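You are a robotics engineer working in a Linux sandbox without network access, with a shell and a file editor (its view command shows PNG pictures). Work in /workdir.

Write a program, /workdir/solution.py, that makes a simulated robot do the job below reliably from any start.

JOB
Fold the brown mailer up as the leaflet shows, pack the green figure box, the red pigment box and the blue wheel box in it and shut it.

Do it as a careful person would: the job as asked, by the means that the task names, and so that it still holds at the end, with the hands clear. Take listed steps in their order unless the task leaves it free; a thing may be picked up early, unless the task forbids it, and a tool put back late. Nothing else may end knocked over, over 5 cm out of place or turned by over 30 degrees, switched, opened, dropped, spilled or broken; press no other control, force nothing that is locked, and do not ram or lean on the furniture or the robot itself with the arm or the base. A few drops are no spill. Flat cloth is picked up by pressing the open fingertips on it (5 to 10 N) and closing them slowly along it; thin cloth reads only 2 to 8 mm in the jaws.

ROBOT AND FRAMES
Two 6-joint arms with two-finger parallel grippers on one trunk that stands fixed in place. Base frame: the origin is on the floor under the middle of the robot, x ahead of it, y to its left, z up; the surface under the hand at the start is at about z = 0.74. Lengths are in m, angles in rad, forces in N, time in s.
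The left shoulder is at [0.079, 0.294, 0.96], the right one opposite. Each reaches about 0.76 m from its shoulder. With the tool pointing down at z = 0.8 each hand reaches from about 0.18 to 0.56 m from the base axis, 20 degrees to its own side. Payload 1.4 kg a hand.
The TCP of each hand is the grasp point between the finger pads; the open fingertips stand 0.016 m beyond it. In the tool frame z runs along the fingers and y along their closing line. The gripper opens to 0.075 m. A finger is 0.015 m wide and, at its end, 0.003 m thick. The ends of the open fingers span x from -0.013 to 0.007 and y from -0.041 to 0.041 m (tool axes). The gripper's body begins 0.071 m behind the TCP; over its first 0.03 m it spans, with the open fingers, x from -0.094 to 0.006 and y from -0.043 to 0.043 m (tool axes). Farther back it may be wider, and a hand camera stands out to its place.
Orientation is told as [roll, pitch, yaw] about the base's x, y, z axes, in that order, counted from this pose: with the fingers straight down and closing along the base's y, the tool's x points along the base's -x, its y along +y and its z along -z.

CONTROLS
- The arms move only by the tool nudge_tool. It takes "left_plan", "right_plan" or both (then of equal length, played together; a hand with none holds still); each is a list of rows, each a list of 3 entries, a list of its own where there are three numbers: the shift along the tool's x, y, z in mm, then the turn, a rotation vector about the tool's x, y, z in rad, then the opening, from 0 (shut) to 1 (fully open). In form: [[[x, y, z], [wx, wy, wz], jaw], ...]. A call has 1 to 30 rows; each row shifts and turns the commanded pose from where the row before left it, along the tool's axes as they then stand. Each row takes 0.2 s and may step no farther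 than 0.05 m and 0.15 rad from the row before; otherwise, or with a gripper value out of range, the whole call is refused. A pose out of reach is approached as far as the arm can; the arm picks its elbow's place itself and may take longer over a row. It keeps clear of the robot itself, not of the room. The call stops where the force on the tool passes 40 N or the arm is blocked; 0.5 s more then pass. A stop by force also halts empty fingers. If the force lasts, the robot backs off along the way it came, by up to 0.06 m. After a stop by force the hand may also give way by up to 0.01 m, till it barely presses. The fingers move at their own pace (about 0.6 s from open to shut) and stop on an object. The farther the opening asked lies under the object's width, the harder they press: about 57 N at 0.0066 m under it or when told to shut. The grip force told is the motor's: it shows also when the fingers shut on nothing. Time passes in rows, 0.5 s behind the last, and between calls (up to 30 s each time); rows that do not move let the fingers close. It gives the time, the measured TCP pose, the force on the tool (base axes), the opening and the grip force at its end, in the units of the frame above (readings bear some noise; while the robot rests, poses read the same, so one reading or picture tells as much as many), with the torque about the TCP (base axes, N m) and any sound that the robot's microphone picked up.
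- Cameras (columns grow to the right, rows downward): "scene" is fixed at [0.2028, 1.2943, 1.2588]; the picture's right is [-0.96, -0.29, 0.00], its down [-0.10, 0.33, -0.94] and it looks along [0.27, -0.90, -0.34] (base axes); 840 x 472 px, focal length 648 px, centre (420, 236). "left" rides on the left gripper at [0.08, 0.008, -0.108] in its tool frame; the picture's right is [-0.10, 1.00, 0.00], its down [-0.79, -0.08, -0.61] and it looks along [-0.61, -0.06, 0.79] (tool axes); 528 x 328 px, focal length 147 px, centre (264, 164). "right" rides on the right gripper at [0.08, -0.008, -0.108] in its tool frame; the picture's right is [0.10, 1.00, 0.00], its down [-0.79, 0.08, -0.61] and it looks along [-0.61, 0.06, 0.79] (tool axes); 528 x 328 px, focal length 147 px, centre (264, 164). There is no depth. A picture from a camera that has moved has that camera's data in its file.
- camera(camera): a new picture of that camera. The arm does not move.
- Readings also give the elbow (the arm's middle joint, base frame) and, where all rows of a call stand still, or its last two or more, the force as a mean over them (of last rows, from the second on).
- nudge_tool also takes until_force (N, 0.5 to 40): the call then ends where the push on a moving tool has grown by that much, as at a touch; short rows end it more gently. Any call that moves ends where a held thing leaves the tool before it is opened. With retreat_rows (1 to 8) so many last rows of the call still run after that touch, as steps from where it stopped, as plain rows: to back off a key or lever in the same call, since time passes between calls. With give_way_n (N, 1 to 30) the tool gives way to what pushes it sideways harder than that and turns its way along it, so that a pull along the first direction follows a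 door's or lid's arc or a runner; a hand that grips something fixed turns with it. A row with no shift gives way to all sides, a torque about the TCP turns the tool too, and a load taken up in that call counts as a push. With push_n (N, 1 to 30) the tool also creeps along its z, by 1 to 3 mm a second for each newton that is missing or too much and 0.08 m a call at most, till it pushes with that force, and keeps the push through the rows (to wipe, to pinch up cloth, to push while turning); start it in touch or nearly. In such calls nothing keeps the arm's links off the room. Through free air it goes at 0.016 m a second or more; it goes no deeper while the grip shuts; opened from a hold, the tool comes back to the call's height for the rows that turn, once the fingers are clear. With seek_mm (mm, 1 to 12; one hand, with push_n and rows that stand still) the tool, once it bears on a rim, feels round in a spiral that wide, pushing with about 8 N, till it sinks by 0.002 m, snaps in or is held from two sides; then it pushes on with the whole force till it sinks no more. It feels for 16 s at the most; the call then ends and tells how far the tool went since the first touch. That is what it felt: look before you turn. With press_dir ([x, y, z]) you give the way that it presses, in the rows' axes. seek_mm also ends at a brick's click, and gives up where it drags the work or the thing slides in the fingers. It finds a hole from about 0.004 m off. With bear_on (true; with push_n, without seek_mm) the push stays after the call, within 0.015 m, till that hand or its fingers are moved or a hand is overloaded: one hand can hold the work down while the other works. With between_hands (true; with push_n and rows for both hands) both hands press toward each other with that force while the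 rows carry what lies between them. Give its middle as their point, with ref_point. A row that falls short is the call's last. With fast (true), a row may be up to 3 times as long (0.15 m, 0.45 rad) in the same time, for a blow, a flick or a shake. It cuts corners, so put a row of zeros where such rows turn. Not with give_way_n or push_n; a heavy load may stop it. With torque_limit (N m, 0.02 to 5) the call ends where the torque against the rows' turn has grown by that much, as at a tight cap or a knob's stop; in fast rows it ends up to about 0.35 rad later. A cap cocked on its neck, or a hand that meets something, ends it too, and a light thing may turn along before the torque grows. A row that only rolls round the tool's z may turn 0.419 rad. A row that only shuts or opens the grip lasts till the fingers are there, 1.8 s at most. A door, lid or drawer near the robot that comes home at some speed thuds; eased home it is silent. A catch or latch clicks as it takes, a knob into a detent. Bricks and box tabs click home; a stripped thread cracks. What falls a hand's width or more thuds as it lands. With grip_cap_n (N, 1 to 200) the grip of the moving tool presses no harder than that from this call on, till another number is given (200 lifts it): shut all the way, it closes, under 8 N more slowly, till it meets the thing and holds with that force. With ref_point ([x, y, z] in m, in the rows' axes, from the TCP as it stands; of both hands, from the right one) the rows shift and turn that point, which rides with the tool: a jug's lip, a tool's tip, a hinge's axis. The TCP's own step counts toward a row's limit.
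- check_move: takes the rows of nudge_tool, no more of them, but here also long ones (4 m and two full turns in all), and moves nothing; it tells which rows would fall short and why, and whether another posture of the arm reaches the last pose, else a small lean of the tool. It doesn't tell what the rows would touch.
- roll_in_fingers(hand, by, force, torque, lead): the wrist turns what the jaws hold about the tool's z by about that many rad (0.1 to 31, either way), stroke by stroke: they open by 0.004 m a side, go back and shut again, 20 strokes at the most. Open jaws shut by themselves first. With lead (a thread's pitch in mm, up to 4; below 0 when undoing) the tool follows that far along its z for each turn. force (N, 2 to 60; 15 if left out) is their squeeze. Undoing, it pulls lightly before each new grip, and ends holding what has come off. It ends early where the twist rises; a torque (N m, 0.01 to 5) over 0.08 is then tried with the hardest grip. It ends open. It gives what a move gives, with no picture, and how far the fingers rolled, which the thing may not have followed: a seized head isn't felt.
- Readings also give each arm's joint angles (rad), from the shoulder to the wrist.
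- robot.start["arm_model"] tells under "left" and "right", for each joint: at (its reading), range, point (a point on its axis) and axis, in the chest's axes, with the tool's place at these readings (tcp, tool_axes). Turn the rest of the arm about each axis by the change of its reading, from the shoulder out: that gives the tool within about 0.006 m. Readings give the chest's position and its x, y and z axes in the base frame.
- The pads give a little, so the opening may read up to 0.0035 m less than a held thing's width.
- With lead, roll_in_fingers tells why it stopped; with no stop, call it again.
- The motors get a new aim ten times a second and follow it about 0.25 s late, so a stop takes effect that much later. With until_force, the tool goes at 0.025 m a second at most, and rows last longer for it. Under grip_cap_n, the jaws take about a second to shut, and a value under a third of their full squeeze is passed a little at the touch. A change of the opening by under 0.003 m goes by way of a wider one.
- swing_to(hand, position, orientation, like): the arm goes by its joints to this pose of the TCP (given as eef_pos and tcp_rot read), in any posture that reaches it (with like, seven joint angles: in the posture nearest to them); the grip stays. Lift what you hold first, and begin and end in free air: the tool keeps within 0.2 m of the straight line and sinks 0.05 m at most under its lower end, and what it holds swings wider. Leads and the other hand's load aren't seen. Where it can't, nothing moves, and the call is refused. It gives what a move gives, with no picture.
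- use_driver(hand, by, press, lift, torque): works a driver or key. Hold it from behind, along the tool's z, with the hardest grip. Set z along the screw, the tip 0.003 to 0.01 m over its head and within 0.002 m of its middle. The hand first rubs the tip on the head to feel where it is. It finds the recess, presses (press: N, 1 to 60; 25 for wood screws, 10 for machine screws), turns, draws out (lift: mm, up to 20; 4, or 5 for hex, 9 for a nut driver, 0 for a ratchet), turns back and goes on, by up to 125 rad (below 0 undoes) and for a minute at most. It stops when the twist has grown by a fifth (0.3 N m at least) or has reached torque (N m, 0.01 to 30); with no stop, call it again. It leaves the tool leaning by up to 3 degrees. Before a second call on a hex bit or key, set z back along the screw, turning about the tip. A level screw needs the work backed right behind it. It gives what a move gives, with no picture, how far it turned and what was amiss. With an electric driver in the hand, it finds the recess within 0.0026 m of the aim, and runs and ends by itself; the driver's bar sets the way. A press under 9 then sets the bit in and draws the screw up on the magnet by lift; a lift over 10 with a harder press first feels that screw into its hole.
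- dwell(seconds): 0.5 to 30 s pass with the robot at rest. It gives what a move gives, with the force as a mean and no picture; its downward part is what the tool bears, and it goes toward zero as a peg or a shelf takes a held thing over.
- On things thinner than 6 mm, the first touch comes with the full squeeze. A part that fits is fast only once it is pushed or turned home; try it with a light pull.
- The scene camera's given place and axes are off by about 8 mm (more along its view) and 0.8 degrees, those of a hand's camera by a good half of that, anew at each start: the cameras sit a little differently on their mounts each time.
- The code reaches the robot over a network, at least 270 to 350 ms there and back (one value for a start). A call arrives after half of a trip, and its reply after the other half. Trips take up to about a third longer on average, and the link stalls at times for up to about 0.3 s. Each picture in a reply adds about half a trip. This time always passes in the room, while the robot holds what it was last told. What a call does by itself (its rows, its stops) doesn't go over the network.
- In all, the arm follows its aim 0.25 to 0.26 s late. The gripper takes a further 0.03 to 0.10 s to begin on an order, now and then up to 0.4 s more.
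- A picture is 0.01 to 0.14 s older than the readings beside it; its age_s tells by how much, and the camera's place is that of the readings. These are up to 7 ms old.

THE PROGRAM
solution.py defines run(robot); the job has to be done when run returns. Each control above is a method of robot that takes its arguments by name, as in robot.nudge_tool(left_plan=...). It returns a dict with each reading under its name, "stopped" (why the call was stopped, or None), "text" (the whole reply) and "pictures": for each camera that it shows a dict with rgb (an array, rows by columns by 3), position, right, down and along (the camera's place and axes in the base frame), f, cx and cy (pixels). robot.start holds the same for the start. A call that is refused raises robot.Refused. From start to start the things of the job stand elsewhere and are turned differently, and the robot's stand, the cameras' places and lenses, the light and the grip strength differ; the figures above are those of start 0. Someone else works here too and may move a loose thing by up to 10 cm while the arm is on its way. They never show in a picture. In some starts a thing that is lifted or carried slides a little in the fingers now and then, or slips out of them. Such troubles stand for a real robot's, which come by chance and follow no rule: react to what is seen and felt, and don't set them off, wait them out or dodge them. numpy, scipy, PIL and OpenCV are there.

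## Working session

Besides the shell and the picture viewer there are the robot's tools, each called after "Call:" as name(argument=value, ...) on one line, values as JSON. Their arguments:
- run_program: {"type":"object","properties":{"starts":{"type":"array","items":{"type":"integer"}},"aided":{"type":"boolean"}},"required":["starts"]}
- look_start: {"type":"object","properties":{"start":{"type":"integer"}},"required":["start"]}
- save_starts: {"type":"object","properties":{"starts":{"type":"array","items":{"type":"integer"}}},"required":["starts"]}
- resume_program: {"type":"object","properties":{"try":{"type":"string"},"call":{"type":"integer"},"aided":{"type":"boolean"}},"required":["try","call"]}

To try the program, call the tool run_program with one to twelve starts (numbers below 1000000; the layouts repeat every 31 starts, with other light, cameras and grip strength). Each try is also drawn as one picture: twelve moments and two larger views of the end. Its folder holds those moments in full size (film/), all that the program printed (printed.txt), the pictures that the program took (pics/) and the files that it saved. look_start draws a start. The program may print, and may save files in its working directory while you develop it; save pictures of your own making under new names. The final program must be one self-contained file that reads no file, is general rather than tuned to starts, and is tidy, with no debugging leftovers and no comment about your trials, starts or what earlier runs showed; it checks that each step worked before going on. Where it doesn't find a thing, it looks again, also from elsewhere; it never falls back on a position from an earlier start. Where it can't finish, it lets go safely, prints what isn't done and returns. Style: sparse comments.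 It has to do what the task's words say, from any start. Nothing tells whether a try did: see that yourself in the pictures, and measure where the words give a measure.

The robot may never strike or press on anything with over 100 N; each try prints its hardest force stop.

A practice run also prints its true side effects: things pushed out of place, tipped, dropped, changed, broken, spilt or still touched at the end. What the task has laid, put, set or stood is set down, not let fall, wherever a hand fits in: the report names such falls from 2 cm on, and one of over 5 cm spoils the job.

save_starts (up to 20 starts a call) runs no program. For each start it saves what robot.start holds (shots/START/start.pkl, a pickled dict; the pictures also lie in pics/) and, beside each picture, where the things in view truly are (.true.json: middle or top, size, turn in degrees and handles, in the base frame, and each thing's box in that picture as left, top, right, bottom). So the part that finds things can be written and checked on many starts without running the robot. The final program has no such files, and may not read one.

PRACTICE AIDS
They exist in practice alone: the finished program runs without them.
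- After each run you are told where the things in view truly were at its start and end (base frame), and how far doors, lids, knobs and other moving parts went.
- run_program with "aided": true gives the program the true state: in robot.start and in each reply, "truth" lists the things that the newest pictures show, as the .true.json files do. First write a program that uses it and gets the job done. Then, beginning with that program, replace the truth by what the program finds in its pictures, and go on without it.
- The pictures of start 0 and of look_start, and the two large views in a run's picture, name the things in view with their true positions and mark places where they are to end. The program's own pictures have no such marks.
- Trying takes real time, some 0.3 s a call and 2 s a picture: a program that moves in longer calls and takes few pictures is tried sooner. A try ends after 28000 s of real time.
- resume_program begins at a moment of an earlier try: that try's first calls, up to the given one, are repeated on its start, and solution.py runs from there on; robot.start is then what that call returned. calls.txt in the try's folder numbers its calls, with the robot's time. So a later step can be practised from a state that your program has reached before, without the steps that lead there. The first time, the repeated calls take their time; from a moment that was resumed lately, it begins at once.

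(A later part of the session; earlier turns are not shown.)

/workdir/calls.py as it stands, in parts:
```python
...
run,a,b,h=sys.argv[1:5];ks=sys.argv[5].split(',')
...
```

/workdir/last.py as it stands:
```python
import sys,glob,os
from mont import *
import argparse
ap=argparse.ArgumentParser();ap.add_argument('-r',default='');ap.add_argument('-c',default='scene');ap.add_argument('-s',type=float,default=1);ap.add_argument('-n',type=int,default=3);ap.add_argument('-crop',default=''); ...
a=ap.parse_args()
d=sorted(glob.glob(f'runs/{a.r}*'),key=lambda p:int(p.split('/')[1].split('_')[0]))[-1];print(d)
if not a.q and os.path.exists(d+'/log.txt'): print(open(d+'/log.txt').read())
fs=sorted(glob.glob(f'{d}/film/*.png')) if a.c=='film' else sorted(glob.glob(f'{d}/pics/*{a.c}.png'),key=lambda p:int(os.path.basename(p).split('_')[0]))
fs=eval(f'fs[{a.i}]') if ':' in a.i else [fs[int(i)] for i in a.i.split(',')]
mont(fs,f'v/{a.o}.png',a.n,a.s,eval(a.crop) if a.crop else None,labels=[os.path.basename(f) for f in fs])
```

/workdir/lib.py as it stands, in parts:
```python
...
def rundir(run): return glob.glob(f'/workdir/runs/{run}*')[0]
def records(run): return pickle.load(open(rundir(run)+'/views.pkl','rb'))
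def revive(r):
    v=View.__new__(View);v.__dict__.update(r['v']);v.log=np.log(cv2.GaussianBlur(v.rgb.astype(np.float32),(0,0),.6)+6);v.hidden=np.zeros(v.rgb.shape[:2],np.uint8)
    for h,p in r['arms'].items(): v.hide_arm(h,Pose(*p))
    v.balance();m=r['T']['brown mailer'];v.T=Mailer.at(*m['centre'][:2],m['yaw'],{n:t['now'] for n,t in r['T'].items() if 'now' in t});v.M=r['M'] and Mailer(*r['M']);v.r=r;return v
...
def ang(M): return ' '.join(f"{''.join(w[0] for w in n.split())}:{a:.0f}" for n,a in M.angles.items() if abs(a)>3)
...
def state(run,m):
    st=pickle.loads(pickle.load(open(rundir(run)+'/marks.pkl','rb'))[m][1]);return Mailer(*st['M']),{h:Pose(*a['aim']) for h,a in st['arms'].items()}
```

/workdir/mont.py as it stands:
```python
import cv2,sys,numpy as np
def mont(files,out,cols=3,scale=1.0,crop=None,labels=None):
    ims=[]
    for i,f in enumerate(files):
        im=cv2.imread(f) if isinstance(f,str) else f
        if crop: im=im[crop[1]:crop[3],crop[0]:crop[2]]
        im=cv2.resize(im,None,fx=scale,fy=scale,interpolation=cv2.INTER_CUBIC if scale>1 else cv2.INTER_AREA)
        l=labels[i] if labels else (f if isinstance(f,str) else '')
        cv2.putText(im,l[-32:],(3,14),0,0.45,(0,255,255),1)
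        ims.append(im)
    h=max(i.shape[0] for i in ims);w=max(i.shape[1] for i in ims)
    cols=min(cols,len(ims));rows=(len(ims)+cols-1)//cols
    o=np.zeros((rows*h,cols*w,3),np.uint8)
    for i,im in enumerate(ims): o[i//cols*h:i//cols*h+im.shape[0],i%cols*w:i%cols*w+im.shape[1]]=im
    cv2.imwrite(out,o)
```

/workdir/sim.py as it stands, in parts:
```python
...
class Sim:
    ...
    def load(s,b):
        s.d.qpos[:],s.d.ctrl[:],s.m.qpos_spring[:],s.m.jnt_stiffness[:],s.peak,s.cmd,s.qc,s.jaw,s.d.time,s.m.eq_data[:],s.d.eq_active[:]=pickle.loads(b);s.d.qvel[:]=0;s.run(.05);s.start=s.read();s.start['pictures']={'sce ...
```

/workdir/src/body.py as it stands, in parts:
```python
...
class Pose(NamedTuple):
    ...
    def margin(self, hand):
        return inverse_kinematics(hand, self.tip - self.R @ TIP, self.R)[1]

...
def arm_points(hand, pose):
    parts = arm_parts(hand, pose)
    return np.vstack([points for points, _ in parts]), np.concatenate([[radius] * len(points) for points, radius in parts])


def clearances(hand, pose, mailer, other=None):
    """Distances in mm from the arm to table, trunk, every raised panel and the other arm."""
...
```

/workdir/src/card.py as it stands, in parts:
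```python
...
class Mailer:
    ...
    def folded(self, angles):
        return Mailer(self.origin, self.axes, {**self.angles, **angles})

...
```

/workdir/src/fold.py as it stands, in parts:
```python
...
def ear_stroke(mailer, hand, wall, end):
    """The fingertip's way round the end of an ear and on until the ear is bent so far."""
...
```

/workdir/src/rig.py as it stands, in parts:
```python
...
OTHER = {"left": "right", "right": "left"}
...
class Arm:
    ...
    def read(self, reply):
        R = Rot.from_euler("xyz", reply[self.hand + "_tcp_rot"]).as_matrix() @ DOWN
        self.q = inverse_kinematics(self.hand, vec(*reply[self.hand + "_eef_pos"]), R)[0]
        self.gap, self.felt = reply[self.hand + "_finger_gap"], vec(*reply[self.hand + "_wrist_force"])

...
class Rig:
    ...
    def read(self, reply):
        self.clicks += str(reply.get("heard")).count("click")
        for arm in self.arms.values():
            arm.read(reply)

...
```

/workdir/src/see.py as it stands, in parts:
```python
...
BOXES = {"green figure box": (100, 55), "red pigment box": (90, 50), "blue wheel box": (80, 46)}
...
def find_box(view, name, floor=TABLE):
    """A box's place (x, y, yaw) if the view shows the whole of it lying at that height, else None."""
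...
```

Call:
run_program(starts=[100,101,102,103], aided=true)

```text
start 100: the program ran to its end; ended at 148 s after 75 calls; force stops 0; side effects: none; picture: runs/082_start100/film.png
truly, at the start (base frame, m): brown mailer middle [0.433, 0.143, 0.741], turned -76.0 degrees; green figure box middle [0.447, -0.318, 0.748], turned 92.0 degrees; brown mailer inside top [0.437, 0.144, 0.743], turned -76.0 degrees; red pigment box middle [0.383, -0.138, 0.748], turned -80.0 degrees; blue wheel box middle [0.516, -0.161, 0.748], turned -153.0 degrees; brown mailer front wall middle [0.338, 0.119, 0.741], turned to 0.0 degrees (shut 90.0, open 0.0); brown mailer left front ear middle [0.308, 0.243, 0.741], turned to -0.0 degrees (shut 90.0, open 0.0); brown mailer right front ear middle [0.37, -0.004, 0.741], turned to -0.0 degrees (shut 90.0, open 0.0); brown mailer left outer wall middle [0.398, 0.279, 0.741], turned to 0.0 degrees (shut 90.0, open 0.0); brown mailer left wall top middle [0.388, 0.317, 0.741], turned to 0.0 degrees (shut 90.0, open 0.0); brown mailer right outer wall middle [0.467, 0.007, 0.741], turned to 0.0 degrees (shut 90.0, open 0.0); brown mailer back wall middle [0.528, 0.167, 0.741], turned to -0.0 degrees (shut 90.0, open 0.0); brown mailer left inner wall middle [0.379, 0.355, 0.741], turned to 0.0 degrees (shut 90.0, open 0.0); brown mailer right wall top middle [0.477, -0.031, 0.741], turned to 0.0 degrees (shut 90.0, open 0.0); brown mailer left back ear middle [0.495, 0.29, 0.741], turned to 0.0 degrees (shut 90.0, open 0.0); brown mailer right back ear middle [0.558, 0.043, 0.741], turned to 0.0 degrees (shut 90.0, open 0.0)
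truly, at the end (base frame, m): brown mailer middle [0.433, 0.143, 0.741], turned -76.0 degrees; green figure box middle [0.447, -0.318, 0.748], turned 92.0 degrees; brown mailer inside top [0.437, 0.144, 0.743], turned -76.0 degrees; red pigment box middle [0.383, -0.138, 0.748], turned -80.0 degrees; blue wheel box middle [0.516, -0.161, 0.748], turned -153.0 degrees; brown mailer right inner wall middle [0.487, -0.069, 0.741], turned to 0.0 degrees (shut 90.0, open 0.0); brown mailer right wall top middle [0.477, -0.031, 0.741], turned to 0.0 degrees (shut 90.0, open 0.0); brown mailer right outer wall middle [0.467, 0.007, 0.741], turned to 0.0 degrees (shut 90.0, open 0.0); brown mailer left wall top middle [0.388, 0.317, 0.741], turned to 0.0 degrees (shut 90.0, open 0.0); brown mailer left outer wall middle [0.398, 0.279, 0.741], turned to 0.0 degrees (shut 90.0, open 0.0); brown mailer left inner wall middle [0.379, 0.355, 0.741], turned to 0.0 degrees (shut 90.0, open 0.0); brown mailer left front ear middle [0.308, 0.243, 0.741], turned to -0.0 degrees (shut 90.0, open 0.0); brown mailer right front ear middle [0.37, -0.004, 0.741], turned to -0.0 degrees (shut 90.0, open 0.0); brown mailer right back ear middle [0.558, 0.043, 0.741], turned to 0.0 degrees (shut 90.0, open 0.0); brown mailer left back ear middle [0.495, 0.29, 0.741], turned to 0.0 degrees (shut 90.0, open 0.0); brown mailer front wall middle [0.338, 0.119, 0.741], turned to 0.0 degrees (shut 90.0, open 0.0)
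truly, parts that move: brown mailer front wall turns from 90 (shut) to 0 (open) degrees: 0 at the start, 0 to 0 on the way, 0 at the end; brown mailer left front ear turns from 90 (shut) to 0 (open) degrees: -0 at the start, -0 to -0 on the way, -0 at the end; brown mailer right front ear turns from 90 (shut) to 0 (open) degrees: -0 at the start, -0 to -0 on the way, -0 at the end; brown mailer left outer wall turns from 90 (shut) to 0 (open) degrees: 0 at the start, 0 to 0 on the way, 0 at the end; brown mailer left wall top turns from 90 (shut) to 0 (open) degrees: 0 at the start, 0 to 0 on the way, 0 at the end; brown mailer right outer wall turns from 90 (shut) to 0 (open) degrees: 0 at the start, 0 to 0 on the way, 0 at the end; brown mailer back wall turns from 90 (shut) to 0 (open) degrees: -0 at the start, -0 to -0 on the way, -0 at the end; brown mailer left inner wall turns from 90 (shut) to 0 (open) degrees: 0 at the start, 0 to 0 on the way, 0 at the end

start 101: the program ran to its end; ended at 183 s after 82 calls; force stops 1, the hardest at 40 N; side effects: mailer lid is still touched; mailer right side is still touched; picture: runs/082_start101/film.png
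truly, at the start (base frame, m): brown mailer middle [0.443, 0.033, 0.741], turned -21.0 degrees; green figure box middle [0.316, -0.343, 0.748], turned -127.0 degrees; brown mailer inside top [0.445, 0.037, 0.743], turned -21.0 degrees; red pigment box middle [0.397, -0.185, 0.748], turned 73.0 degrees; blue wheel box middle [0.661, -0.191, 0.748], turned 164.0 degrees; brown mailer left outer wall middle [0.312, 0.083, 0.741], turned to 0.0 degrees (shut 90.0, open 0.0); brown mailer left wall top middle [0.275, 0.097, 0.741], turned to 0.0 degrees (shut 90.0, open 0.0); brown mailer left back ear middle [0.358, 0.169, 0.741], turned to 0.0 degrees (shut 90.0, open 0.0); brown mailer left inner wall middle [0.238, 0.111, 0.741], turned to 0.0 degrees (shut 90.0, open 0.0); brown mailer left front ear middle [0.289, -0.012, 0.741], turned to -0.0 degrees (shut 90.0, open 0.0); brown mailer back wall middle [0.478, 0.125, 0.741], turned to -0.0 degrees (shut 90.0, open 0.0); brown mailer front wall middle [0.408, -0.058, 0.741], turned to 0.0 degrees (shut 90.0, open 0.0); brown mailer left lid wing middle [0.401, 0.257, 0.741], turned to 0.0 degrees (shut 90.0, open 0.0); brown mailer lid middle [0.512, 0.215, 0.741], turned to -0.0 degrees (shut 90.0, open 0.0); brown mailer right outer wall middle [0.574, -0.017, 0.741], turned to 0.0 degrees (shut 90.0, open 0.0); brown mailer right back ear middle [0.597, 0.078, 0.741], turned to 0.0 degrees (shut 90.0, open 0.0)
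truly, at the end (base frame, m): brown mailer middle [0.409, 0.056, 0.742], turned -64.0 degrees; green figure box middle [0.316, -0.343, 0.748], turned -127.0 degrees; brown mailer inside top [0.413, 0.058, 0.743], turned -64.0 degrees; red pigment box middle [0.436, -0.323, 0.748], turned 0.0 degrees; blue wheel box middle [0.536, -0.321, 0.748], turned -180.0 degrees; brown mailer right front ear middle [0.377, -0.101, 0.742], turned to 0.0 degrees (shut 90.0, open 0.0); brown mailer right outer wall middle [0.47, -0.07, 0.742], turned to -0.0 degrees (shut 90.0, open 0.0); brown mailer left lid wing middle [0.533, 0.248, 0.742], turned to 0.3 degrees (shut 90.0, open 0.0); brown mailer left back ear middle [0.441, 0.213, 0.742], turned to 0.3 degrees (shut 90.0, open 0.0); brown mailer back wall middle [0.498, 0.099, 0.742], turned to -0.1 degrees (shut 90.0, open 0.0); brown mailer lid middle [0.585, 0.14, 0.741], turned to 0.1 degrees (shut 90.0, open 0.0); brown mailer right wall top middle [0.487, -0.106, 0.742], turned to 0.3 degrees (shut 90.0, open 0.0); brown mailer front wall middle [0.321, 0.014, 0.742], turned to 0.1 degrees (shut 90.0, open 0.0); brown mailer right inner wall middle [0.504, -0.141, 0.742], turned to 0.0 degrees (shut 90.0, open 0.0); brown mailer right back ear middle [0.552, -0.017, 0.742], turned to 0.3 degrees (shut 90.0, open 0.0); brown mailer left outer wall middle [0.349, 0.183, 0.742], turned to 0.0 degrees (shut 90.0, open 0.0)
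truly, parts that move: brown mailer left outer wall turns from 90 (shut) to 0 (open) degrees: 0 at the start, 0 to 0 on the way, 0 at the end; brown mailer left wall top turns from 90 (shut) to 0 (open) degrees: 0 at the start, 0 to 0 on the way, 0 at the end; brown mailer left back ear turns from 90 (shut) to 0 (open) degrees: 0 at the start, 0 to 0.3 on the way, 0.3 at the end; brown mailer left inner wall turns from 90 (shut) to 0 (open) degrees: 0 at the start, 0 to 0 on the way, -0 at the end; brown mailer left front ear turns from 90 (shut) to 0 (open) degrees: -0 at the start, -0 to 0.1 on the way, 0.1 at the end; brown mailer back wall turns from 90 (shut) to 0 (open) degrees: -0 at the start, -0.1 to -0 on the way, -0.1 at the end; brown mailer front wall turns from 90 (shut) to 0 (open) degrees: 0 at the start, 0 to 0.1 on the way, 0.1 at the end; brown mailer left lid wing turns from 90 (shut) to 0 (open) degrees: 0 at the start, 0 to 0.4 on the way, 0.3 at the end

start 102: the program ran to its end; ended at 515 s after 213 calls; force stops 0; side effects: mailer front is still touched; mailer left back ear is still touched; picture: runs/082_start102/film.png
truly, at the start (base frame, m): brown mailer middle [0.398, 0.217, 0.741], turned -99.0 degrees; green figure box middle [0.381, -0.13, 0.748], turned 137.0 degrees; brown mailer inside top [0.402, 0.216, 0.743], turned -99.0 degrees; red pigment box middle [0.581, -0.095, 0.748], turned 164.0 degrees; blue wheel box middle [0.513, -0.239, 0.748], turned 57.0 degrees; brown mailer right front ear middle [0.282, 0.106, 0.741], turned to -0.0 degrees (shut 90.0, open 0.0); brown mailer right inner wall middle [0.363, 0.001, 0.741], turned to 0.0 degrees (shut 90.0, open 0.0); brown mailer right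 outer wall middle [0.376, 0.079, 0.741], turned to 0.0 degrees (shut 90.0, open 0.0); brown mailer front wall middle [0.301, 0.232, 0.741], turned to 0.0 degrees (shut 90.0, open 0.0); brown mailer right wall top middle [0.369, 0.039, 0.741], turned to 0.0 degrees (shut 90.0, open 0.0); brown mailer right back ear middle [0.473, 0.076, 0.741], turned to 0.0 degrees (shut 90.0, open 0.0); brown mailer back wall middle [0.495, 0.202, 0.741], turned to -0.0 degrees (shut 90.0, open 0.0); brown mailer left front ear middle [0.322, 0.358, 0.741], turned to -0.0 degrees (shut 90.0, open 0.0); brown mailer left outer wall middle [0.42, 0.355, 0.741], turned to 0.0 degrees (shut 90.0, open 0.0); brown mailer right lid wing middle [0.571, 0.068, 0.741], turned to 0.0 degrees (shut 90.0, open 0.0); brown mailer left back ear middle [0.513, 0.328, 0.741], turned to 0.0 degrees (shut 90.0, open 0.0)
truly, at the end (base frame, m): brown mailer middle [0.468, 0.028, 0.741], turned -87.0 degrees; green figure box middle [0.463, -0.32, 0.748], turned -179.0 degrees; brown mailer inside top [0.472, 0.029, 0.743], turned -87.0 degrees; red pigment box middle [0.58, -0.316, 0.748], turned -178.0 degrees; blue wheel box middle [0.357, -0.32, 0.748], turned 0.0 degrees; brown mailer left back ear middle [0.496, 0.127, 0.776], turned to 96.5 degrees (shut 90.0, open 0.0); brown mailer left outer wall middle [0.461, 0.168, 0.742], turned to 0.6 degrees (shut 90.0, open 0.0); brown mailer left wall top middle [0.459, 0.208, 0.742], turned to 1.2 degrees (shut 90.0, open 0.0); brown mailer right front ear middle [0.431, -0.072, 0.782], turned to 92.4 degrees (shut 90.0, open 0.0); brown mailer back wall middle [0.529, 0.032, 0.778], turned to 92.0 degrees (shut 90.0, open 0.0); brown mailer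 left front ear middle [0.392, 0.152, 0.776], turned to 0.3 degrees (shut 90.0, open 0.0); brown mailer left lid wing middle [0.548, 0.152, 0.868], turned to 0.1 degrees (shut 90.0, open 0.0); brown mailer left inner wall middle [0.457, 0.247, 0.744], turned to 0.3 degrees (shut 90.0, open 0.0); brown mailer front wall middle [0.399, 0.025, 0.777], turned to 76.5 degrees (shut 90.0, open 0.0); brown mailer right outer wall middle [0.476, -0.108, 0.758], turned to 26.1 degrees (shut 90.0, open 0.0); brown mailer lid middle [0.554, 0.033, 0.868], turned to -28.8 degrees (shut 90.0, open 0.0)
truly, parts that move: brown mailer right front ear turns from 90 (shut) to 0 (open) degrees: -0 at the start, -0 to 170.6 on the way, 92.4 at the end; brown mailer right inner wall turns from 90 (shut) to 0 (open) degrees: 0 at the start, 0 to 9.3 on the way, 1.3 at the end; brown mailer right outer wall turns from 90 (shut) to 0 (open) degrees: 0 at the start, 0 to 26.1 on the way, 26.1 at the end; brown mailer front wall turns from 90 (shut) to 0 (open) degrees: 0 at the start, 0 to 88.3 on the way, 76.5 at the end; brown mailer right wall top turns from 90 (shut) to 0 (open) degrees: 0 at the start, 0 to 10.1 on the way, 1.2 at the end; brown mailer right back ear turns from 90 (shut) to 0 (open) degrees: 0 at the start, -34.8 to 169.1 on the way, 94.8 at the end; brown mailer back wall turns from 90 (shut) to 0 (open) degrees: -0 at the start, -0 to 150 on the way, 92 at the end; brown mailer left front ear turns from 90 (shut) to 0 (open) degrees: -0 at the start, -0 to 0.4 on the way, 0.3 at the end

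start 103: the program ran to its end; ended at 569 s after 238 calls; force stops 0; side effects: mailer front is still touched; mailer left back ear is still touched; picture: runs/082_start103/film.png
truly, at the start (base frame, m): brown mailer middle [0.473, 0.234, 0.741], turned -80.0 degrees; green figure box middle [0.379, -0.176, 0.748], turned -177.0 degrees; brown mailer inside top [0.477, 0.235, 0.743], turned -80.0 degrees; red pigment box middle [0.505, -0.17, 0.748], turned -105.0 degrees; blue wheel box middle [0.611, -0.107, 0.748], turned 31.0 degrees; brown mailer right front ear middle [0.4, 0.092, 0.741], turned to -0.0 degrees (shut 90.0, open 0.0); brown mailer front wall middle [0.377, 0.217, 0.741], turned to 0.0 degrees (shut 90.0, open 0.0); brown mailer right inner wall middle [0.511, 0.018, 0.741], turned to 0.0 degrees (shut 90.0, open 0.0); brown mailer right wall top middle [0.504, 0.057, 0.741], turned to 0.0 degrees (shut 90.0, open 0.0); brown mailer right outer wall middle [0.497, 0.096, 0.741], turned to 0.0 degrees (shut 90.0, open 0.0); brown mailer left front ear middle [0.356, 0.343, 0.741], turned to -0.0 degrees (shut 90.0, open 0.0); brown mailer left outer wall middle [0.449, 0.372, 0.741], turned to 0.0 degrees (shut 90.0, open 0.0); brown mailer left wall top middle [0.442, 0.411, 0.741], turned to 0.0 degrees (shut 90.0, open 0.0); brown mailer right back ear middle [0.59, 0.125, 0.741], turned to 0.0 degrees (shut 90.0, open 0.0); brown mailer back wall middle [0.57, 0.251, 0.741], turned to -0.0 degrees (shut 90.0, open 0.0); brown mailer left inner wall middle [0.435, 0.45, 0.741], turned to 0.0 degrees (shut 90.0, open 0.0)
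truly, at the end (base frame, m): brown mailer middle [0.465, 0.028, 0.741], turned -96.0 degrees; green figure box middle [0.359, -0.332, 0.748], turned 179.0 degrees; brown mailer inside top [0.469, 0.028, 0.743], turned -96.0 degrees; red pigment box middle [0.474, -0.333, 0.748], turned 179.0 degrees; blue wheel box middle [0.575, -0.334, 0.748], turned -1.0 degrees; brown mailer left back ear middle [0.511, 0.11, 0.776], turned to 120.3 degrees (shut 90.0, open 0.0); brown mailer right front ear middle [0.42, -0.069, 0.777], turned to 86.5 degrees (shut 90.0, open 0.0); brown mailer right outer wall middle [0.45, -0.111, 0.742], turned to 0.1 degrees (shut 90.0, open 0.0); brown mailer right back ear middle [0.491, -0.092, 0.777], turned to 51.6 degrees (shut 90.0, open 0.0); brown mailer left outer wall middle [0.48, 0.168, 0.742], turned to 0.3 degrees (shut 90.0, open 0.0); brown mailer right wall top middle [0.445, -0.15, 0.742], turned to 11.1 degrees (shut 90.0, open 0.0); brown mailer back wall middle [0.526, 0.022, 0.778], turned to 90.4 degrees (shut 90.0, open 0.0); brown mailer left wall top middle [0.484, 0.207, 0.742], turned to 1.1 degrees (shut 90.0, open 0.0); brown mailer left front ear middle [0.417, 0.162, 0.777], turned to 0.4 degrees (shut 90.0, open 0.0); brown mailer left lid wing middle [0.568, 0.137, 0.867], turned to 0.1 degrees (shut 90.0, open 0.0); brown mailer right inner wall middle [0.441, -0.189, 0.749], turned to -1.2 degrees (shut 90.0, open 0.0)
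truly, parts that move: brown mailer right front ear turns from 90 (shut) to 0 (open) degrees: -0 at the start, -0 to 168.6 on the way, 86.5 at the end; brown mailer front wall turns from 90 (shut) to 0 (open) degrees: 0 at the start, 0 to 89.5 on the way, 89.5 at the end; brown mailer right inner wall turns from 90 (shut) to 0 (open) degrees: 0 at the start, -1.3 to 14 on the way, -1.2 at the end; brown mailer right wall top turns from 90 (shut) to 0 (open) degrees: 0 at the start, -0.1 to 29.8 on the way, 11.1 at the end; brown mailer right outer wall turns from 90 (shut) to 0 (open) degrees: 0 at the start, 0 to 2.1 on the way, 0.1 at the end; brown mailer left front ear turns from 90 (shut) to 0 (open) degrees: -0 at the start, -0 to 0.5 on the way, 0.4 at the end; brown mailer left outer wall turns from 90 (shut) to 0 (open) degrees: 0 at the start, -0.3 to 2.2 on the way, 0.3 at the end; brown mailer left wall top turns from 90 (shut) to 0 (open) degrees: 0 at the start, -0.2 to 4.1 on the way, 1.1 at the end
```

```bash
cd /workdir && ./sm
```

```text
# runs/082_start100
0 survey(c) 433,143,-76
1 clear_boxes(c) 433,143,-76
TROUBLE the red pigment box could not be picked up ['main:1437', 'chain:1354', '<module>:1']
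# runs/082_start101
0 survey(c) 443,33,-21
1 clear_boxes(c) 443,33,-21
 TXT stopped in row 20 (right hand): the force on the tool passed its limit at 40 N (the readings are from after the stop); the commanded pose is now the measured one
2 place_blank(c);calibra 409,56,-64
TROUBLE stopped in row 20 (right hand): the force on the tool passed its limit at 40 N (the readings are from after the stop); the commanded pose is now the m ['main:1437
# runs/082_start102
0 survey(c) 398,217,-99
1 clear_boxes(c) 398,217,-99
2 place_blank(c);calibra 387,38,-126
3 raise_wing(c) 388,37,-125 rlw:34
4 fold_back_wall(c) 384,43,-124 rbe:-26 bw:80 rlw:12 l:-34
5 fold_front_wall(c) 457,27,-92 fw:53 rbe:-12 bw:58 lbe:-12 l:-28
6 hold_front(c,"left");f 455,26,-92 rfe:92
7 hold_front(c,"right"); 455,29,-92 fw:87 bw:68 lbe:57
8 hold_back(c);release(c 458,28,-91 fw:77 bw:92 lbe:100
9 fold_ear(c,"right","ba 460,27,-89 rbe:95
10 raise_side(c,"right") 468,28,-87 row:19
11 hook_front(c) 468,28,-87 row:26
TROUBLE a pose is out of the right arm's reach ['main:1437', 'chain:1354', '<module>:1', 'hook_front:1158', 'hold_front:1080', 'close_on:1032', 'travel:621']
# runs/082_start103
0 survey(c) 473,234,-80
1 clear_boxes(c) 473,234,-80
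2 place_blank(c);calibra 390,31,-126
3 raise_wing(c) 391,29,-125 rlw:35
4 fold_back_wall(c) 388,35,-125 rbe:-24 bw:79 l:-33 rlw:12
 TXT the right forearm leant on something, up to 7 N
5 fold_front_wall(c) 455,12,-95 fw:53 rbe:-14 bw:56 lbe:-11 l:-30
6 hold_front(c,"left");f 454,11,-95 rfe:91
7 hold_front(c,"right"); 456,11,-95 fw:87 bw:70 lbe:56
8 hold_back(c);release(c 457,12,-94 fw:75 bw:92 lbe:100
9 fold_ear(c,"right","ba 467,26,-91 rbe:90
10 raise_side(c,"right") 463,36,-93 rwt:11
11 hook_front(c) 465,28,-96 fw:89 rbe:52 lbe:120
 TXT right hand out of reach, approached as far as the arm can: row 3 (row 3: the arm would meet the other arm; short by 0.007 m and 0.017 rad)
12 roll_side(c,"right");s 465,28,-96 rfe:86
TROUBLE an arm fell short ['main:1437', 'chain:1354', '<module>:1', 'seat_side:1142']
```

```bash
cd /workdir && cat > /tmp/a.py <<'E'
exec(open('/workdir/lib.py').read())
R=records('082_start100')
ims=[]
for r in R[15:22]:
    v=revive(r);print(r['n'],r['fn'],v.name,{n[:3]:None if (p:=find_box(v,n)) is None else (p*[1e3,1e3,1]).round() for n in BOXES})
    if len(ims)<2 and v.name=='right': im=v.rgb[...,::-1].copy();im[v.hidden>0]//=2;ims.append(im)
cv2.imwrite('v/a.png',np.hstack(ims))
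E
python /tmp/a.py; tail -12 runs/082_start101/log.txt | cut -c1-200; cat calls.py
```

```text
34 locate_boxes right {'gre': None, 'red': None, 'blu': array([ 517., -166.,   27.])}
35 locate_boxes scene {'gre': array([ 447., -314.,  -90.]), 'red': array([ 387., -140.,  -81.]), 'blu': array([ 520., -164.,   24.])}
37 pick_box right {'gre': None, 'red': None, 'blu': array([ 516., -161.,   27.])}
39 locate_boxes right {'gre': None, 'red': None, 'blu': array([ 517., -166.,   27.])}
40 locate_boxes scene {'gre': array([ 447., -314.,  -90.]), 'red': array([ 387., -139.,  -79.]), 'blu': array([ 520., -164.,   24.])}
42 pick_box right {'gre': None, 'red': None, 'blu': array([ 516., -160.,   27.])}
44 locate_boxes right {'gre': None, 'red': None, 'blu': array([ 518., -166.,   27.])}
## 1 clear_boxes(c) 443,33,-21
== 2 62 t135.2
drag L7,188,3 e-14,-0,-1 F-3,3,7 R-37,-75,8 e12,5,4 F5,-0,7 M:419,39,-42,0
drag L15,185,3 e-20,-3,-1 F-8,1,9 R-48,-77,8 e12,8,4 F4,1,7 M:416,39,-44,0
drag L17,185,3 e-25,-7,-1 F-8,-0,8 R-50,-78,8 e11,10,4 F5,2,5 
drag L18,185,2 e-28,-10,-2 F-6,-1,9 R-51,-79,8 e9,11,4 F5,2,6 
drag L19,190,71 e-2,2,-3 F0,0,-1 R-50,-81,71 e-1,-1,-3 F-0,-0,-1 
 TXT stopped in row 20 (right hand): the force on the tool passed its limit at 40 N (the readings are from after the stop); the commanded pose is now the measured one
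drag L-32,165,5 e0,0,0 F1,0,2 R67,-82,7 e0,0,0 F1,-0,1 M:409,56,-64,0
## 2 place_blank(c);calibra 409,56,-64
TROUBLE stopped in row 20 (right hand): the force on the tool passed its limit at 40 N (the readings are from after the stop); the commanded pose is now the m ['main:1437', 'chain:1354', '<module>:1',
== end 82 t183.2
import sys;exec(open('/workdir/lib.py').read())
run,a,b,h=sys.argv[1:5];ks=sys.argv[5].split(',')
for n,r,aim in pickle.load(open(rundir(run)+'/calls.pkl','rb')):
    if int(a)<=n<=int(b): print(n,r['t'],'jaw%.1f'%(aim[h][2]*75),r[h+'_finger_gap'],r[h+'_finger_force'],*[f"{k}:{t['now']}" for t in r.get('truth',[]) if 'now' in t for k in [''.join(w[0] for w in t['name'].split()[2:])] if k in ks])
```

View /workdir/v/a.png

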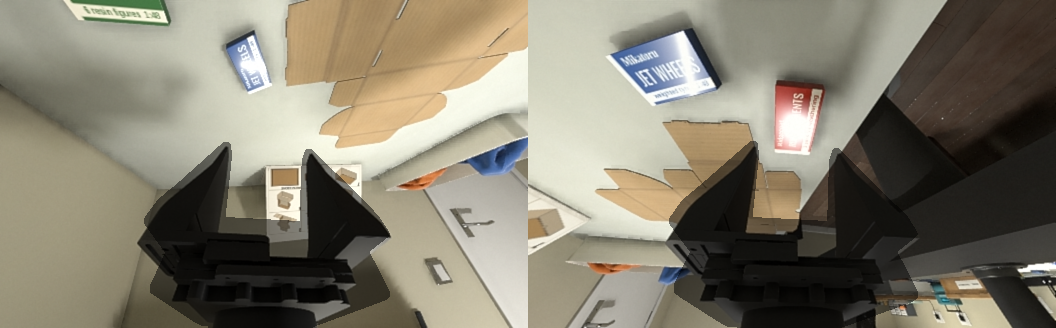

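```bash
cd /workdir && cat > /tmp/a.py <<'E'
exec(open('/workdir/lib.py').read())
np.set_printoptions(precision=3)
for n,r,aim in pickle.load(open(rundir('082_start101')+'/calls.pkl','rb'))[-11:]:
    print(n,r['t'],*[(r[h+'_eef_pos'],np.round(r[h+'_tcp_rot'],2).tolist(),r[h+'_wrist_force']) for h in ['right']],np.round(r['right_joint angles'],2),aim['right'][0])
print(r['text'][:300])
E
python /tmp/a.py; python last.py -r 082_start101 -c film -i=10:12 -q -n 2 -s 1.5 -crop '(250,130,650,360)'
```

```text
69 149.3 ([0.4884, -0.0328, 0.7906], [0.06, -0.32, 0.41], [-0.8, -0.6, -0.1]) [0.54 0.93 0.   1.23 0.66 1.55 0.12] [ 0.477 -0.04   0.774]
70 154.7 ([0.3742, -0.0168, 0.7643], [0.31, -0.16, -0.4], [4.8, -2.1, 6.9]) [0.63 0.64 0.   1.93 0.22 1.54 1.01] [ 0.356 -0.023  0.744]
71 156.2 ([0.3631, -0.0153, 0.7644], [0.32, -0.16, -0.4], [4.0, -0.7, 7.0]) [0.65 0.62 0.   1.98 0.19 1.54 1.03] [ 0.344 -0.024  0.744]
72 157.5 ([0.361, -0.0154, 0.7645], [0.33, -0.16, -0.4], [5.2, 0.0, 5.1]) [0.65 0.61 0.   2.   0.17 1.54 1.03] [ 0.342 -0.026  0.744]
73 158.7 ([0.3602, -0.0157, 0.7645], [0.33, -0.16, -0.4], [5.2, 0.2, 6.4]) [0.65 0.61 0.   2.   0.17 1.54 1.03] [ 0.342 -0.028  0.744]
74 161.8 ([0.3641, -0.0157, 0.8309], [0.3, -0.13, -0.38], [-0.3, -0.1, -1.0]) [0.64 0.49 0.   1.86 0.48 1.52 1.01] [ 0.356 -0.023  0.814]
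75 165.2 ([0.3643, -0.0155, 0.8311], [0.3, -0.12, -0.38], [-0.2, 0.2, -0.3]) [0.64 0.49 0.   1.86 0.48 1.52 1.01] [ 0.356 -0.023  0.814]
76 169.1 ([0.375, -0.2143, 0.9947], [0.0, -0.06, 0.64], [-0.3, -0.2, -0.2]) [ 0.3   0.32  0.    1.38  1.38  1.55 -0.34] [ 0.36 -0.22  0.98]
80 174.6 ([0.3753, -0.2144, 0.9951], [0.0, -0.06, 0.64], [0.5, -0.4, -0.2]) [ 0.3   0.32  0.    1.38  1.38  1.55 -0.34] [ 0.36 -0.22  0.98]
81 178.3 ([0.4933, -0.0758, 0.7926], [0.04, -0.33, 0.42], [-1.4, -1.2, -0.5]) [0.47 0.86 0.   1.36 0.6  1.55 0.05] [ 0.481 -0.082  0.774]
82 183.2 ([0.4023, -0.0595, 0.7652], [0.25, -0.27, -0.18], [0.4, -1.0, 0.7]) [0.54 0.64 0.   1.92 0.22 1.55 0.68] [ 0.339 -0.049  0.744]
t: 183.2
left_eef_pos: [0.5089, 0.1747, 0.7638]
left_tcp_rot: [-0.037, -0.298, -0.122]
left_wrist_force: [0.7, -0.2, 2.3]
left_moment: [0.01, 0.03, 0.01]
left_finger_gap: 0.0
left_finger_force: 38.0
left_joint angles: [0.262, 0.853, 0.0, 1.487, 0.501, 1.576, 0.133]
left_elbow: [0.272, 0.2429, 1.134]
runs/082_start101
```

View /workdir/v/a.png

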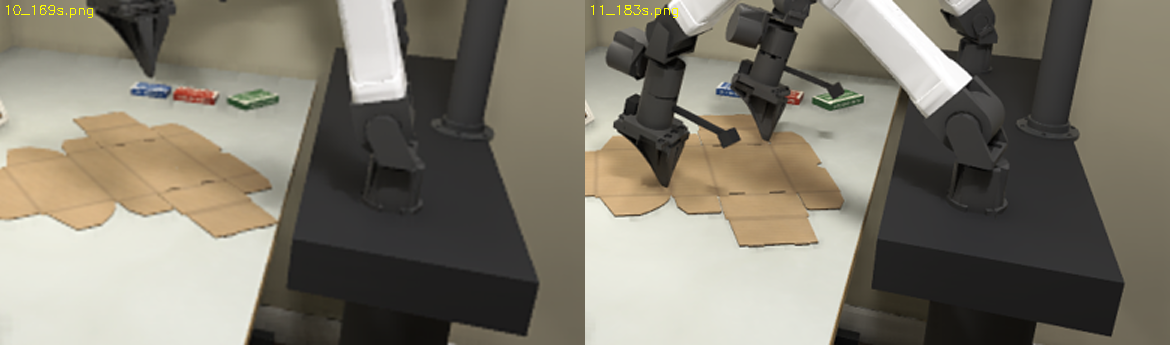

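```bash
cd /workdir && for s in 102 103; do sed -n '/== 6/,$p' runs/082_start$s/log.txt | grep -v '^==' | cut -c1-150; done
```

```text
 est-true -7.7,-3.4,-0.5 s0.93
close_on L-65,-86,32 e-0,3,-1 F-1,0,1 g2.3 fw:49
carry_to L-65,-62,41 e0,1,-3 F-0,-1,5 g2.3 fw:88
 est-true -9.5,-4.2,-0.7 s0.95
fold_ear R82,-57,86 e-2,-1,-2 F-1,1,1 rfe:94 M:456,25,-93,1
carry_to L-67,-84,35 e0,1,-2 F0,0,2 g2.3 fw:57
release L-90,-110,78 e2,2,1 F1,0,-1 g34 fw:54
## 6 hold_front(c,"left");f 455,26,-92 rfe:92
 est-true -10.5,-4.9,-1.1 s0.89
close_on R61,-84,36 e-4,4,2 F-0,0,0 g2.3 fw:50 M:456,28,-92,0
carry_to R61,-60,43 e-4,3,-1 F1,-1,6 g2.3 fw:88
 est-true -8.3,-4.5,-1.0 s0.96
fold_ear L-114,-10,90 e1,0,-1 F1,1,-1 bw:68 lbe:57
## 7 hold_front(c,"right"); 455,29,-92 fw:87 bw:68 lbe:57
 est-true -6.8,-3.9,-0.6 s0.96
close_on L-105,60,26 e2,1,-0 F-1,-1,1 g2.3 
carry_to L-98,50,26 e-0,1,2 F1,2,-1 g1.9 bw:85 lbe:100
carry_to L-98,50,26 e-1,3,2 F0,-3,13 g1.9 bw:92
release R94,-71,90 e-0,-2,-2 F0,0,-1 g33 fw:77 M:458,28,-91,0
## 8 hold_back(c);release(c 458,28,-91 fw:77 bw:92 lbe:100
 est-true -9.1,-3.9,-0.5 s0.88
fold_ear R71,2,92 e-2,-2,-2 F-1,1,1 rbe:95 M:460,27,-89,0
## 9 fold_ear(c,"right","ba 460,27,-89 rbe:95
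 est-true -8.4,-3.9,-1.2 s0.87
carry_to L-103,53,34 e-0,6,9 F2,-2,9 g2.3 low:2 lbe:94 lwt:6 M:465,27,-88,8
raise_side R231,9,-34 e-1,-1,-4 F0,1,-1 g28 riw:4 row:8 rwt:4 M:467,30,-87,8
raise_side L-94,54,24 e-2,6,2 F1,-4,13 g2.3 riw:9 row:19 rwt:10 lwt:1 M:468,28,-87,0
raise_side R260,6,74 e-2,-2,-2 F-0,-1,-0 g27 riw:1 rwt:1 lbe:96
## 10 raise_side(c,"right") 468,28,-87 row:19
hold_front R98,-63,116 e-1,-3,-3 F0,-0,-0 g38 row:26
 est-true -7.3,-2.9,-1.0 fw+24 s0.87
## 11 hook_front(c) 468,28,-87 row:26
TROUBLE a pose is out of the right arm's reach ['main:1437', 'chain:1354', '<module>:1', 'hook_front:1158', 'hold_front:1080', 'close_on:1032', 'trave
 est-true -4.9,13.1,1.8 s0.94
close_on L-66,-87,33 e-1,2,-1 F0,1,-1 g2.1 fw:50 lbe:-12
carry_to L-67,-62,43 e-2,1,-1 F0,-2,5 g2.1 fw:88 rbe:-12 M:455,10,-95,1
 est-true -4.6,12.5,1.3 s0.94
fold_ear R83,-54,90 e-2,2,2 F-1,1,0 rfe:91 bw:58 M:453,10,-96,1
carry_to L-68,-85,37 e-1,1,1 F-0,0,3 g2.1 fw:57 rbe:-14
release L-91,-115,78 e1,-2,1 F1,1,-1 g34 fw:54
## 6 hold_front(c,"left");f 454,11,-95 rfe:91
 est-true -6.1,9.7,0.8 s0.94
close_on R63,-85,36 e-2,3,1 F1,-0,2 g2.1 
carry_to R62,-58,46 e-3,5,2 F0,-1,4 g2.1 fw:88 rbe:-11 M:456,11,-96,1
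 est-true -4.7,10.9,1.6 s0.96
fold_ear L-117,-12,91 e-2,-2,-1 F0,1,0 rbe:-14 bw:70 lbe:56
## 7 hold_front(c,"right"); 456,11,-95 fw:87 bw:70 lbe:56
 est-true -3.3,13.3,1.2 s0.96
close_on L-106,57,27 e1,-1,-0 F-1,-0,0 g2.1 
carry_to L-97,48,26 e1,-1,1 F0,2,-1 g2.1 bw:85 lbe:99
carry_to L-96,48,24 e1,1,0 F1,-3,13 g2.1 bw:92
release R95,-70,92 e1,0,-0 F-0,0,-0 g34 fw:75 M:457,12,-94,0
## 8 hold_back(c);release(c 457,12,-94 fw:75 bw:92 lbe:100
 est-true -3.7,12.5,0.6 s0.89
fold_ear R74,7,93 e1,3,-0 F-1,1,-1 rbe:90 M:467,26,-91,0
## 9 fold_ear(c,"right","ba 467,26,-91 rbe:90
 est-true -4.9,11.4,0.7 s0.91
carry_to L-100,47,31 e-13,3,3 F0,-0,7 g2.1 low:2 lwt:4 M:462,29,-93,6
raise_side R243,16,-33 e11,6,-3 F4,1,-1 g28 riw:8 rwt:9 M:464,36,-93,6
raise_side L-94,47,23 e-18,3,5 F-2,-3,14 g2.1 riw:14 rwt:30 row:2 lwt:1 lbe:102 M:463,36,-93,0
raise_side R261,10,77 e-1,2,0 F-0,-1,-0 g28 fw:77 riw:-1 rwt:11
## 10 raise_side(c,"right") 463,36,-93 rwt:11
hold_front R99,-59,120 e-0,2,1 F-0,-0,1 g37 rbe:52
 est-true -2.2,11.1,1.4 rbe+38 s0.77
close_on R99,-54,101 e-0,1,1 F1,-1,1 g44 row:0
close_on R99,-44,48 e-0,1,-2 F1,-0,1 g2.1 
carry_to R99,-36,45 e-0,1,-1 F1,-1,4 g2.1 fw:87
carry_to L-81,56,25 e-12,-0,0 F-3,-1,0 g2.1 rfe:94 bw:82 lbe:120 M:465,28,-96,0
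carry_to L-78,55,25 e-10,2,1 F-1,-1,13 g2.1 bw:90
release R100,-39,101 e0,0,-1 F0,2,-0 g34 rfe:91 fw:89
## 11 hook_front(c) 465,28,-96 fw:89 rbe:52 lbe:120
 est-true -3.9,12.5,0.8 rbe+46 s0.87
roll_side R99,10,35 e-1,0,-2 F-1,0,-2 g10 low:0
 TXT right hand out of reach, approached as far as the arm can: row 3 (row 3: the arm would meet the other arm; short by 0.007 m and 0.017 rad)
seat_side R106,2,21 e0,0,0 F-0,-0,2 g10 rfe:86
## 12 roll_side(c,"right");s 465,28,-96 rfe:86
TROUBLE an arm fell short ['main:1437', 'chain:1354', '<module>:1', 'seat_side:1142']
```

```bash
cd /workdir && cat > /tmp/a.py <<'E'
exec(open('/workdir/lib.py').read())
M,A=state('082_start103','9');M=M.folded({'front wall':75,'right front ear':91});print(ang(M))
def top3(M,h,p,o=None):
    d=clearances(h,p,M,o and arm_points(OTHER[h],o));return ' '.join(f"{''.join(w[0] for w in k.split())}:{d[k]:.0f}" for k in sorted(d,key=d.get)[:4])+f' m{p.margin(h):.2f}'
for p in ear_stroke(M,'right','back',167): print(((p.tip-M.origin)@M.axes*1e3).round(),top3(M,'right',p,A['left']))
E
python /tmp/a.py; cat >> lib.py <<'E'
def top3(M,h,p,o=None,n=4):
    d=clearances(h,p,M,o and arm_points(OTHER[h],o));return ' '.join(f"{''.join(w[0] for w in k.split()) if ' ' in k else k[:3]}:{d[k]:.0f}" for k in sorted(d,key=d.get)[:n])+f' m{p.margin(h):.2f}'
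E
./x 'chain(c,9,10)' -r 082_start103:9 -s fold_ear
```

```text
fw:75 bw:91 l:-29 lbe:100 rfe:91 rbe:-15 rlw:11
[172. 101.  33.] rbe:25 t:31 rlw:64 bw:79 m0.39
[142.  89.  32.] rbe:8 t:31 rlw:34 bw:47 m0.53
[141.  77.  32.] rbe:0 t:31 rlw:33 bw:42 m0.53
[144.  64.  33.] rbe:0 rlw:31 t:31 bw:43 m0.61
[143.  51.  36.] rbe:10 rlw:27 t:33 bw:43 m0.74
[137.  39.  38.] rbe:24 rlw:28 t:35 bw:41 m0.91
[128.  29.  43.] rlw:25 rbe:33 l:39 bw:39 m0.85
[115.  22.  48.] rlw:19 rfe:32 rbe:37 l:37 m0.82
[102.  19.  52.] rlw:18 rfe:21 l:36 rbe:36 m0.83
[88. 20. 51.] rfe:16 rlw:16 bw:32 l:33 m0.96
[75. 26. 51.] rfe:19 rlw:26 bw:27 l:27 m1.15
[65. 37. 51.] bw:18 l:18 fw:23 rfe:23 m1.21
[58. 51. 49.] bw:5 l:5 fw:9 rlw:18 m1.22
resume 082_start103 208
```

Call:
resume_program(try="082_start103", call=208, aided=true)

```text
start 103: the program ran to its end; ended at 526 s after 19 calls; force stops 0; side effects: mailer front is still touched; mailer left back ear is still touched; picture: runs/083_start103/film.png
truly, at the start (base frame, m): brown mailer middle [0.473, 0.234, 0.741], turned -80.0 degrees; green figure box middle [0.379, -0.176, 0.748], turned -177.0 degrees; brown mailer inside top [0.477, 0.235, 0.743], turned -80.0 degrees; red pigment box middle [0.505, -0.17, 0.748], turned -105.0 degrees; blue wheel box middle [0.611, -0.107, 0.748], turned 31.0 degrees; brown mailer right front ear middle [0.4, 0.092, 0.741], turned to -0.0 degrees (shut 90.0, open 0.0); brown mailer front wall middle [0.377, 0.217, 0.741], turned to 0.0 degrees (shut 90.0, open 0.0); brown mailer right inner wall middle [0.511, 0.018, 0.741], turned to 0.0 degrees (shut 90.0, open 0.0); brown mailer right wall top middle [0.504, 0.057, 0.741], turned to 0.0 degrees (shut 90.0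, open 0.0); brown mailer right outer wall middle [0.497, 0.096, 0.741], turned to 0.0 degrees (shut 90.0, open 0.0); brown mailer left front ear middle [0.356, 0.343, 0.741], turned to -0.0 degrees (shut 90.0, open 0.0); brown mailer left outer wall middle [0.449, 0.372, 0.741], turned to 0.0 degrees (shut 90.0, open 0.0); brown mailer left wall top middle [0.442, 0.411, 0.741], turned to 0.0 degrees (shut 90.0, open 0.0); brown mailer right back ear middle [0.59, 0.125, 0.741], turned to 0.0 degrees (shut 90.0, open 0.0); brown mailer back wall middle [0.57, 0.251, 0.741], turned to -0.0 degrees (shut 90.0, open 0.0); brown mailer left inner wall middle [0.435, 0.45, 0.741], turned to 0.0 degrees (shut 90.0, open 0.0)
truly, at the end (base frame, m): brown mailer middle [0.47, 0.025, 0.741], turned -90.0 degrees; green figure box middle [0.359, -0.332, 0.748], turned 179.0 degrees; red pigment box middle [0.474, -0.333, 0.748], turned 179.0 degrees; blue wheel box middle [0.575, -0.334, 0.748], turned -1.0 degrees; brown mailer left back ear middle [0.502, 0.121, 0.776], turned to 98.3 degrees (shut 90.0, open 0.0); brown mailer left outer wall middle [0.469, 0.165, 0.742], turned to 0.1 degrees (shut 90.0, open 0.0); brown mailer right front ear middle [0.427, -0.075, 0.782], turned to 90.5 degrees (shut 90.0, open 0.0); brown mailer right back ear middle [0.503, -0.074, 0.776], turned to 92.1 degrees (shut 90.0, open 0.0); brown mailer left wall top middle [0.469, 0.205, 0.742], turned to 0.2 degrees (shut 90.0, open 0.0); brown mailer back wall middle [0.53, 0.025, 0.778], turned to 92.2 degrees (shut 90.0, open 0.0); brown mailer left front ear middle [0.399, 0.152, 0.776], turned to 0.4 degrees (shut 90.0, open 0.0); brown mailer left lid wing middle [0.556, 0.145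, 0.868], turned to 0.1 degrees (shut 90.0, open 0.0); brown mailer right lid wing middle [0.553, -0.093, 0.87], turned to 11.5 degrees (shut 90.0, open 0.0); brown mailer right outer wall middle [0.471, -0.115, 0.742], turned to -0.0 degrees (shut 90.0, open 0.0); brown mailer front wall middle [0.4, 0.024, 0.777], turned to 75.8 degrees (shut 90.0, open 0.0); brown mailer left inner wall middle [0.468, 0.244, 0.742], turned to 0.0 degrees (shut 90.0, open 0.0)
truly, parts that move: brown mailer right front ear turns from 90 (shut) to 0 (open) degrees: -0 at the start, -0 to 168.6 on the way, 90.5 at the end; brown mailer front wall turns from 90 (shut) to 0 (open) degrees: 0 at the start, 0 to 87.6 on the way, 75.8 at the end; brown mailer right inner wall turns from 90 (shut) to 0 (open) degrees: 0 at the start, -0.3 to 0 on the way, -0.1 at the end; brown mailer right wall top turns from 90 (shut) to 0 (open) degrees: 0 at the start, -0.1 to 0.1 on the way, 0.1 at the end; brown mailer right outer wall turns from 90 (shut) to 0 (open) degrees: 0 at the start, -0.1 to 0.2 on the way, -0 at the end; brown mailer left front ear turns from 90 (shut) to 0 (open) degrees: -0 at the start, -0 to 0.5 on the way, 0.4 at the end; brown mailer left outer wall turns from 90 (shut) to 0 (open) degrees: 0 at the start, -0.3 to 1.2 on the way, 0.1 at the end; brown mailer left wall top turns from 90 (shut) to 0 (open) degrees: 0 at the start, -0.2 to 0.3 on the way, 0.2 at the end
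```

```bash
cd /workdir && ./lg | sed 's/ GRE.*//; s/ BLU.*//'
```

```text
# runs/083_start103
start rfe:91 fw:75 rbe:-14 bw:92 lbe:100 l:-30 rlw:12 M:457,12,-94,0
 est-true -4.0,12.6,0.6 s0.89
fold_ear R169,104,31 e-2,2,-3 F-0,2,-1 
fold_ear R139,90,32 e-3,1,-1 F1,3,-0 
fold_ear R139,80,32 e-2,3,-1 F0,3,-0 rbe:-9
fold_ear R142,68,32 e-2,4,-1 F0,2,-2 rbe:4
fold_ear R142,55,34 e-1,4,-1 F0,2,-1 rbe:20
fold_ear R139,44,37 e2,5,-1 F0,3,-0 rbe:34
fold_ear R131,34,41 e3,5,-1 F1,2,0 rbe:50
fold_ear R119,26,46 e3,4,-1 F-0,1,-1 rbe:69
fold_ear R111,24,49 e9,5,-3 F2,2,-1 rbe:78
fold_ear R107,26,46 e19,6,-5 F4,-1,-2 rbe:81
fold_ear R105,30,46 e30,4,-5 F6,-1,1 rbe:84 M:459,14,-94,0
fold_ear R99,43,47 e34,6,-4 F6,-1,1 M:467,18,-90,0
fold_ear R92,58,47 e34,7,-2 F6,-3,3 rbe:86 lbe:96 M:474,23,-87,0
fold_ear R90,58,48 e33,7,-1 F5,-0,2 
fold_ear R75,4,92 e2,0,-2 F0,1,-1 rbe:92 lbe:98 M:470,25,-90,0
## 9 fold_ear(c,"right","ba 470,25,-90 rfe:90 fw:76 rbe:92 bw:92 lbe:98 l:-30 rlw:12
== 10 227 t525.8
== end 227 t525.8
```

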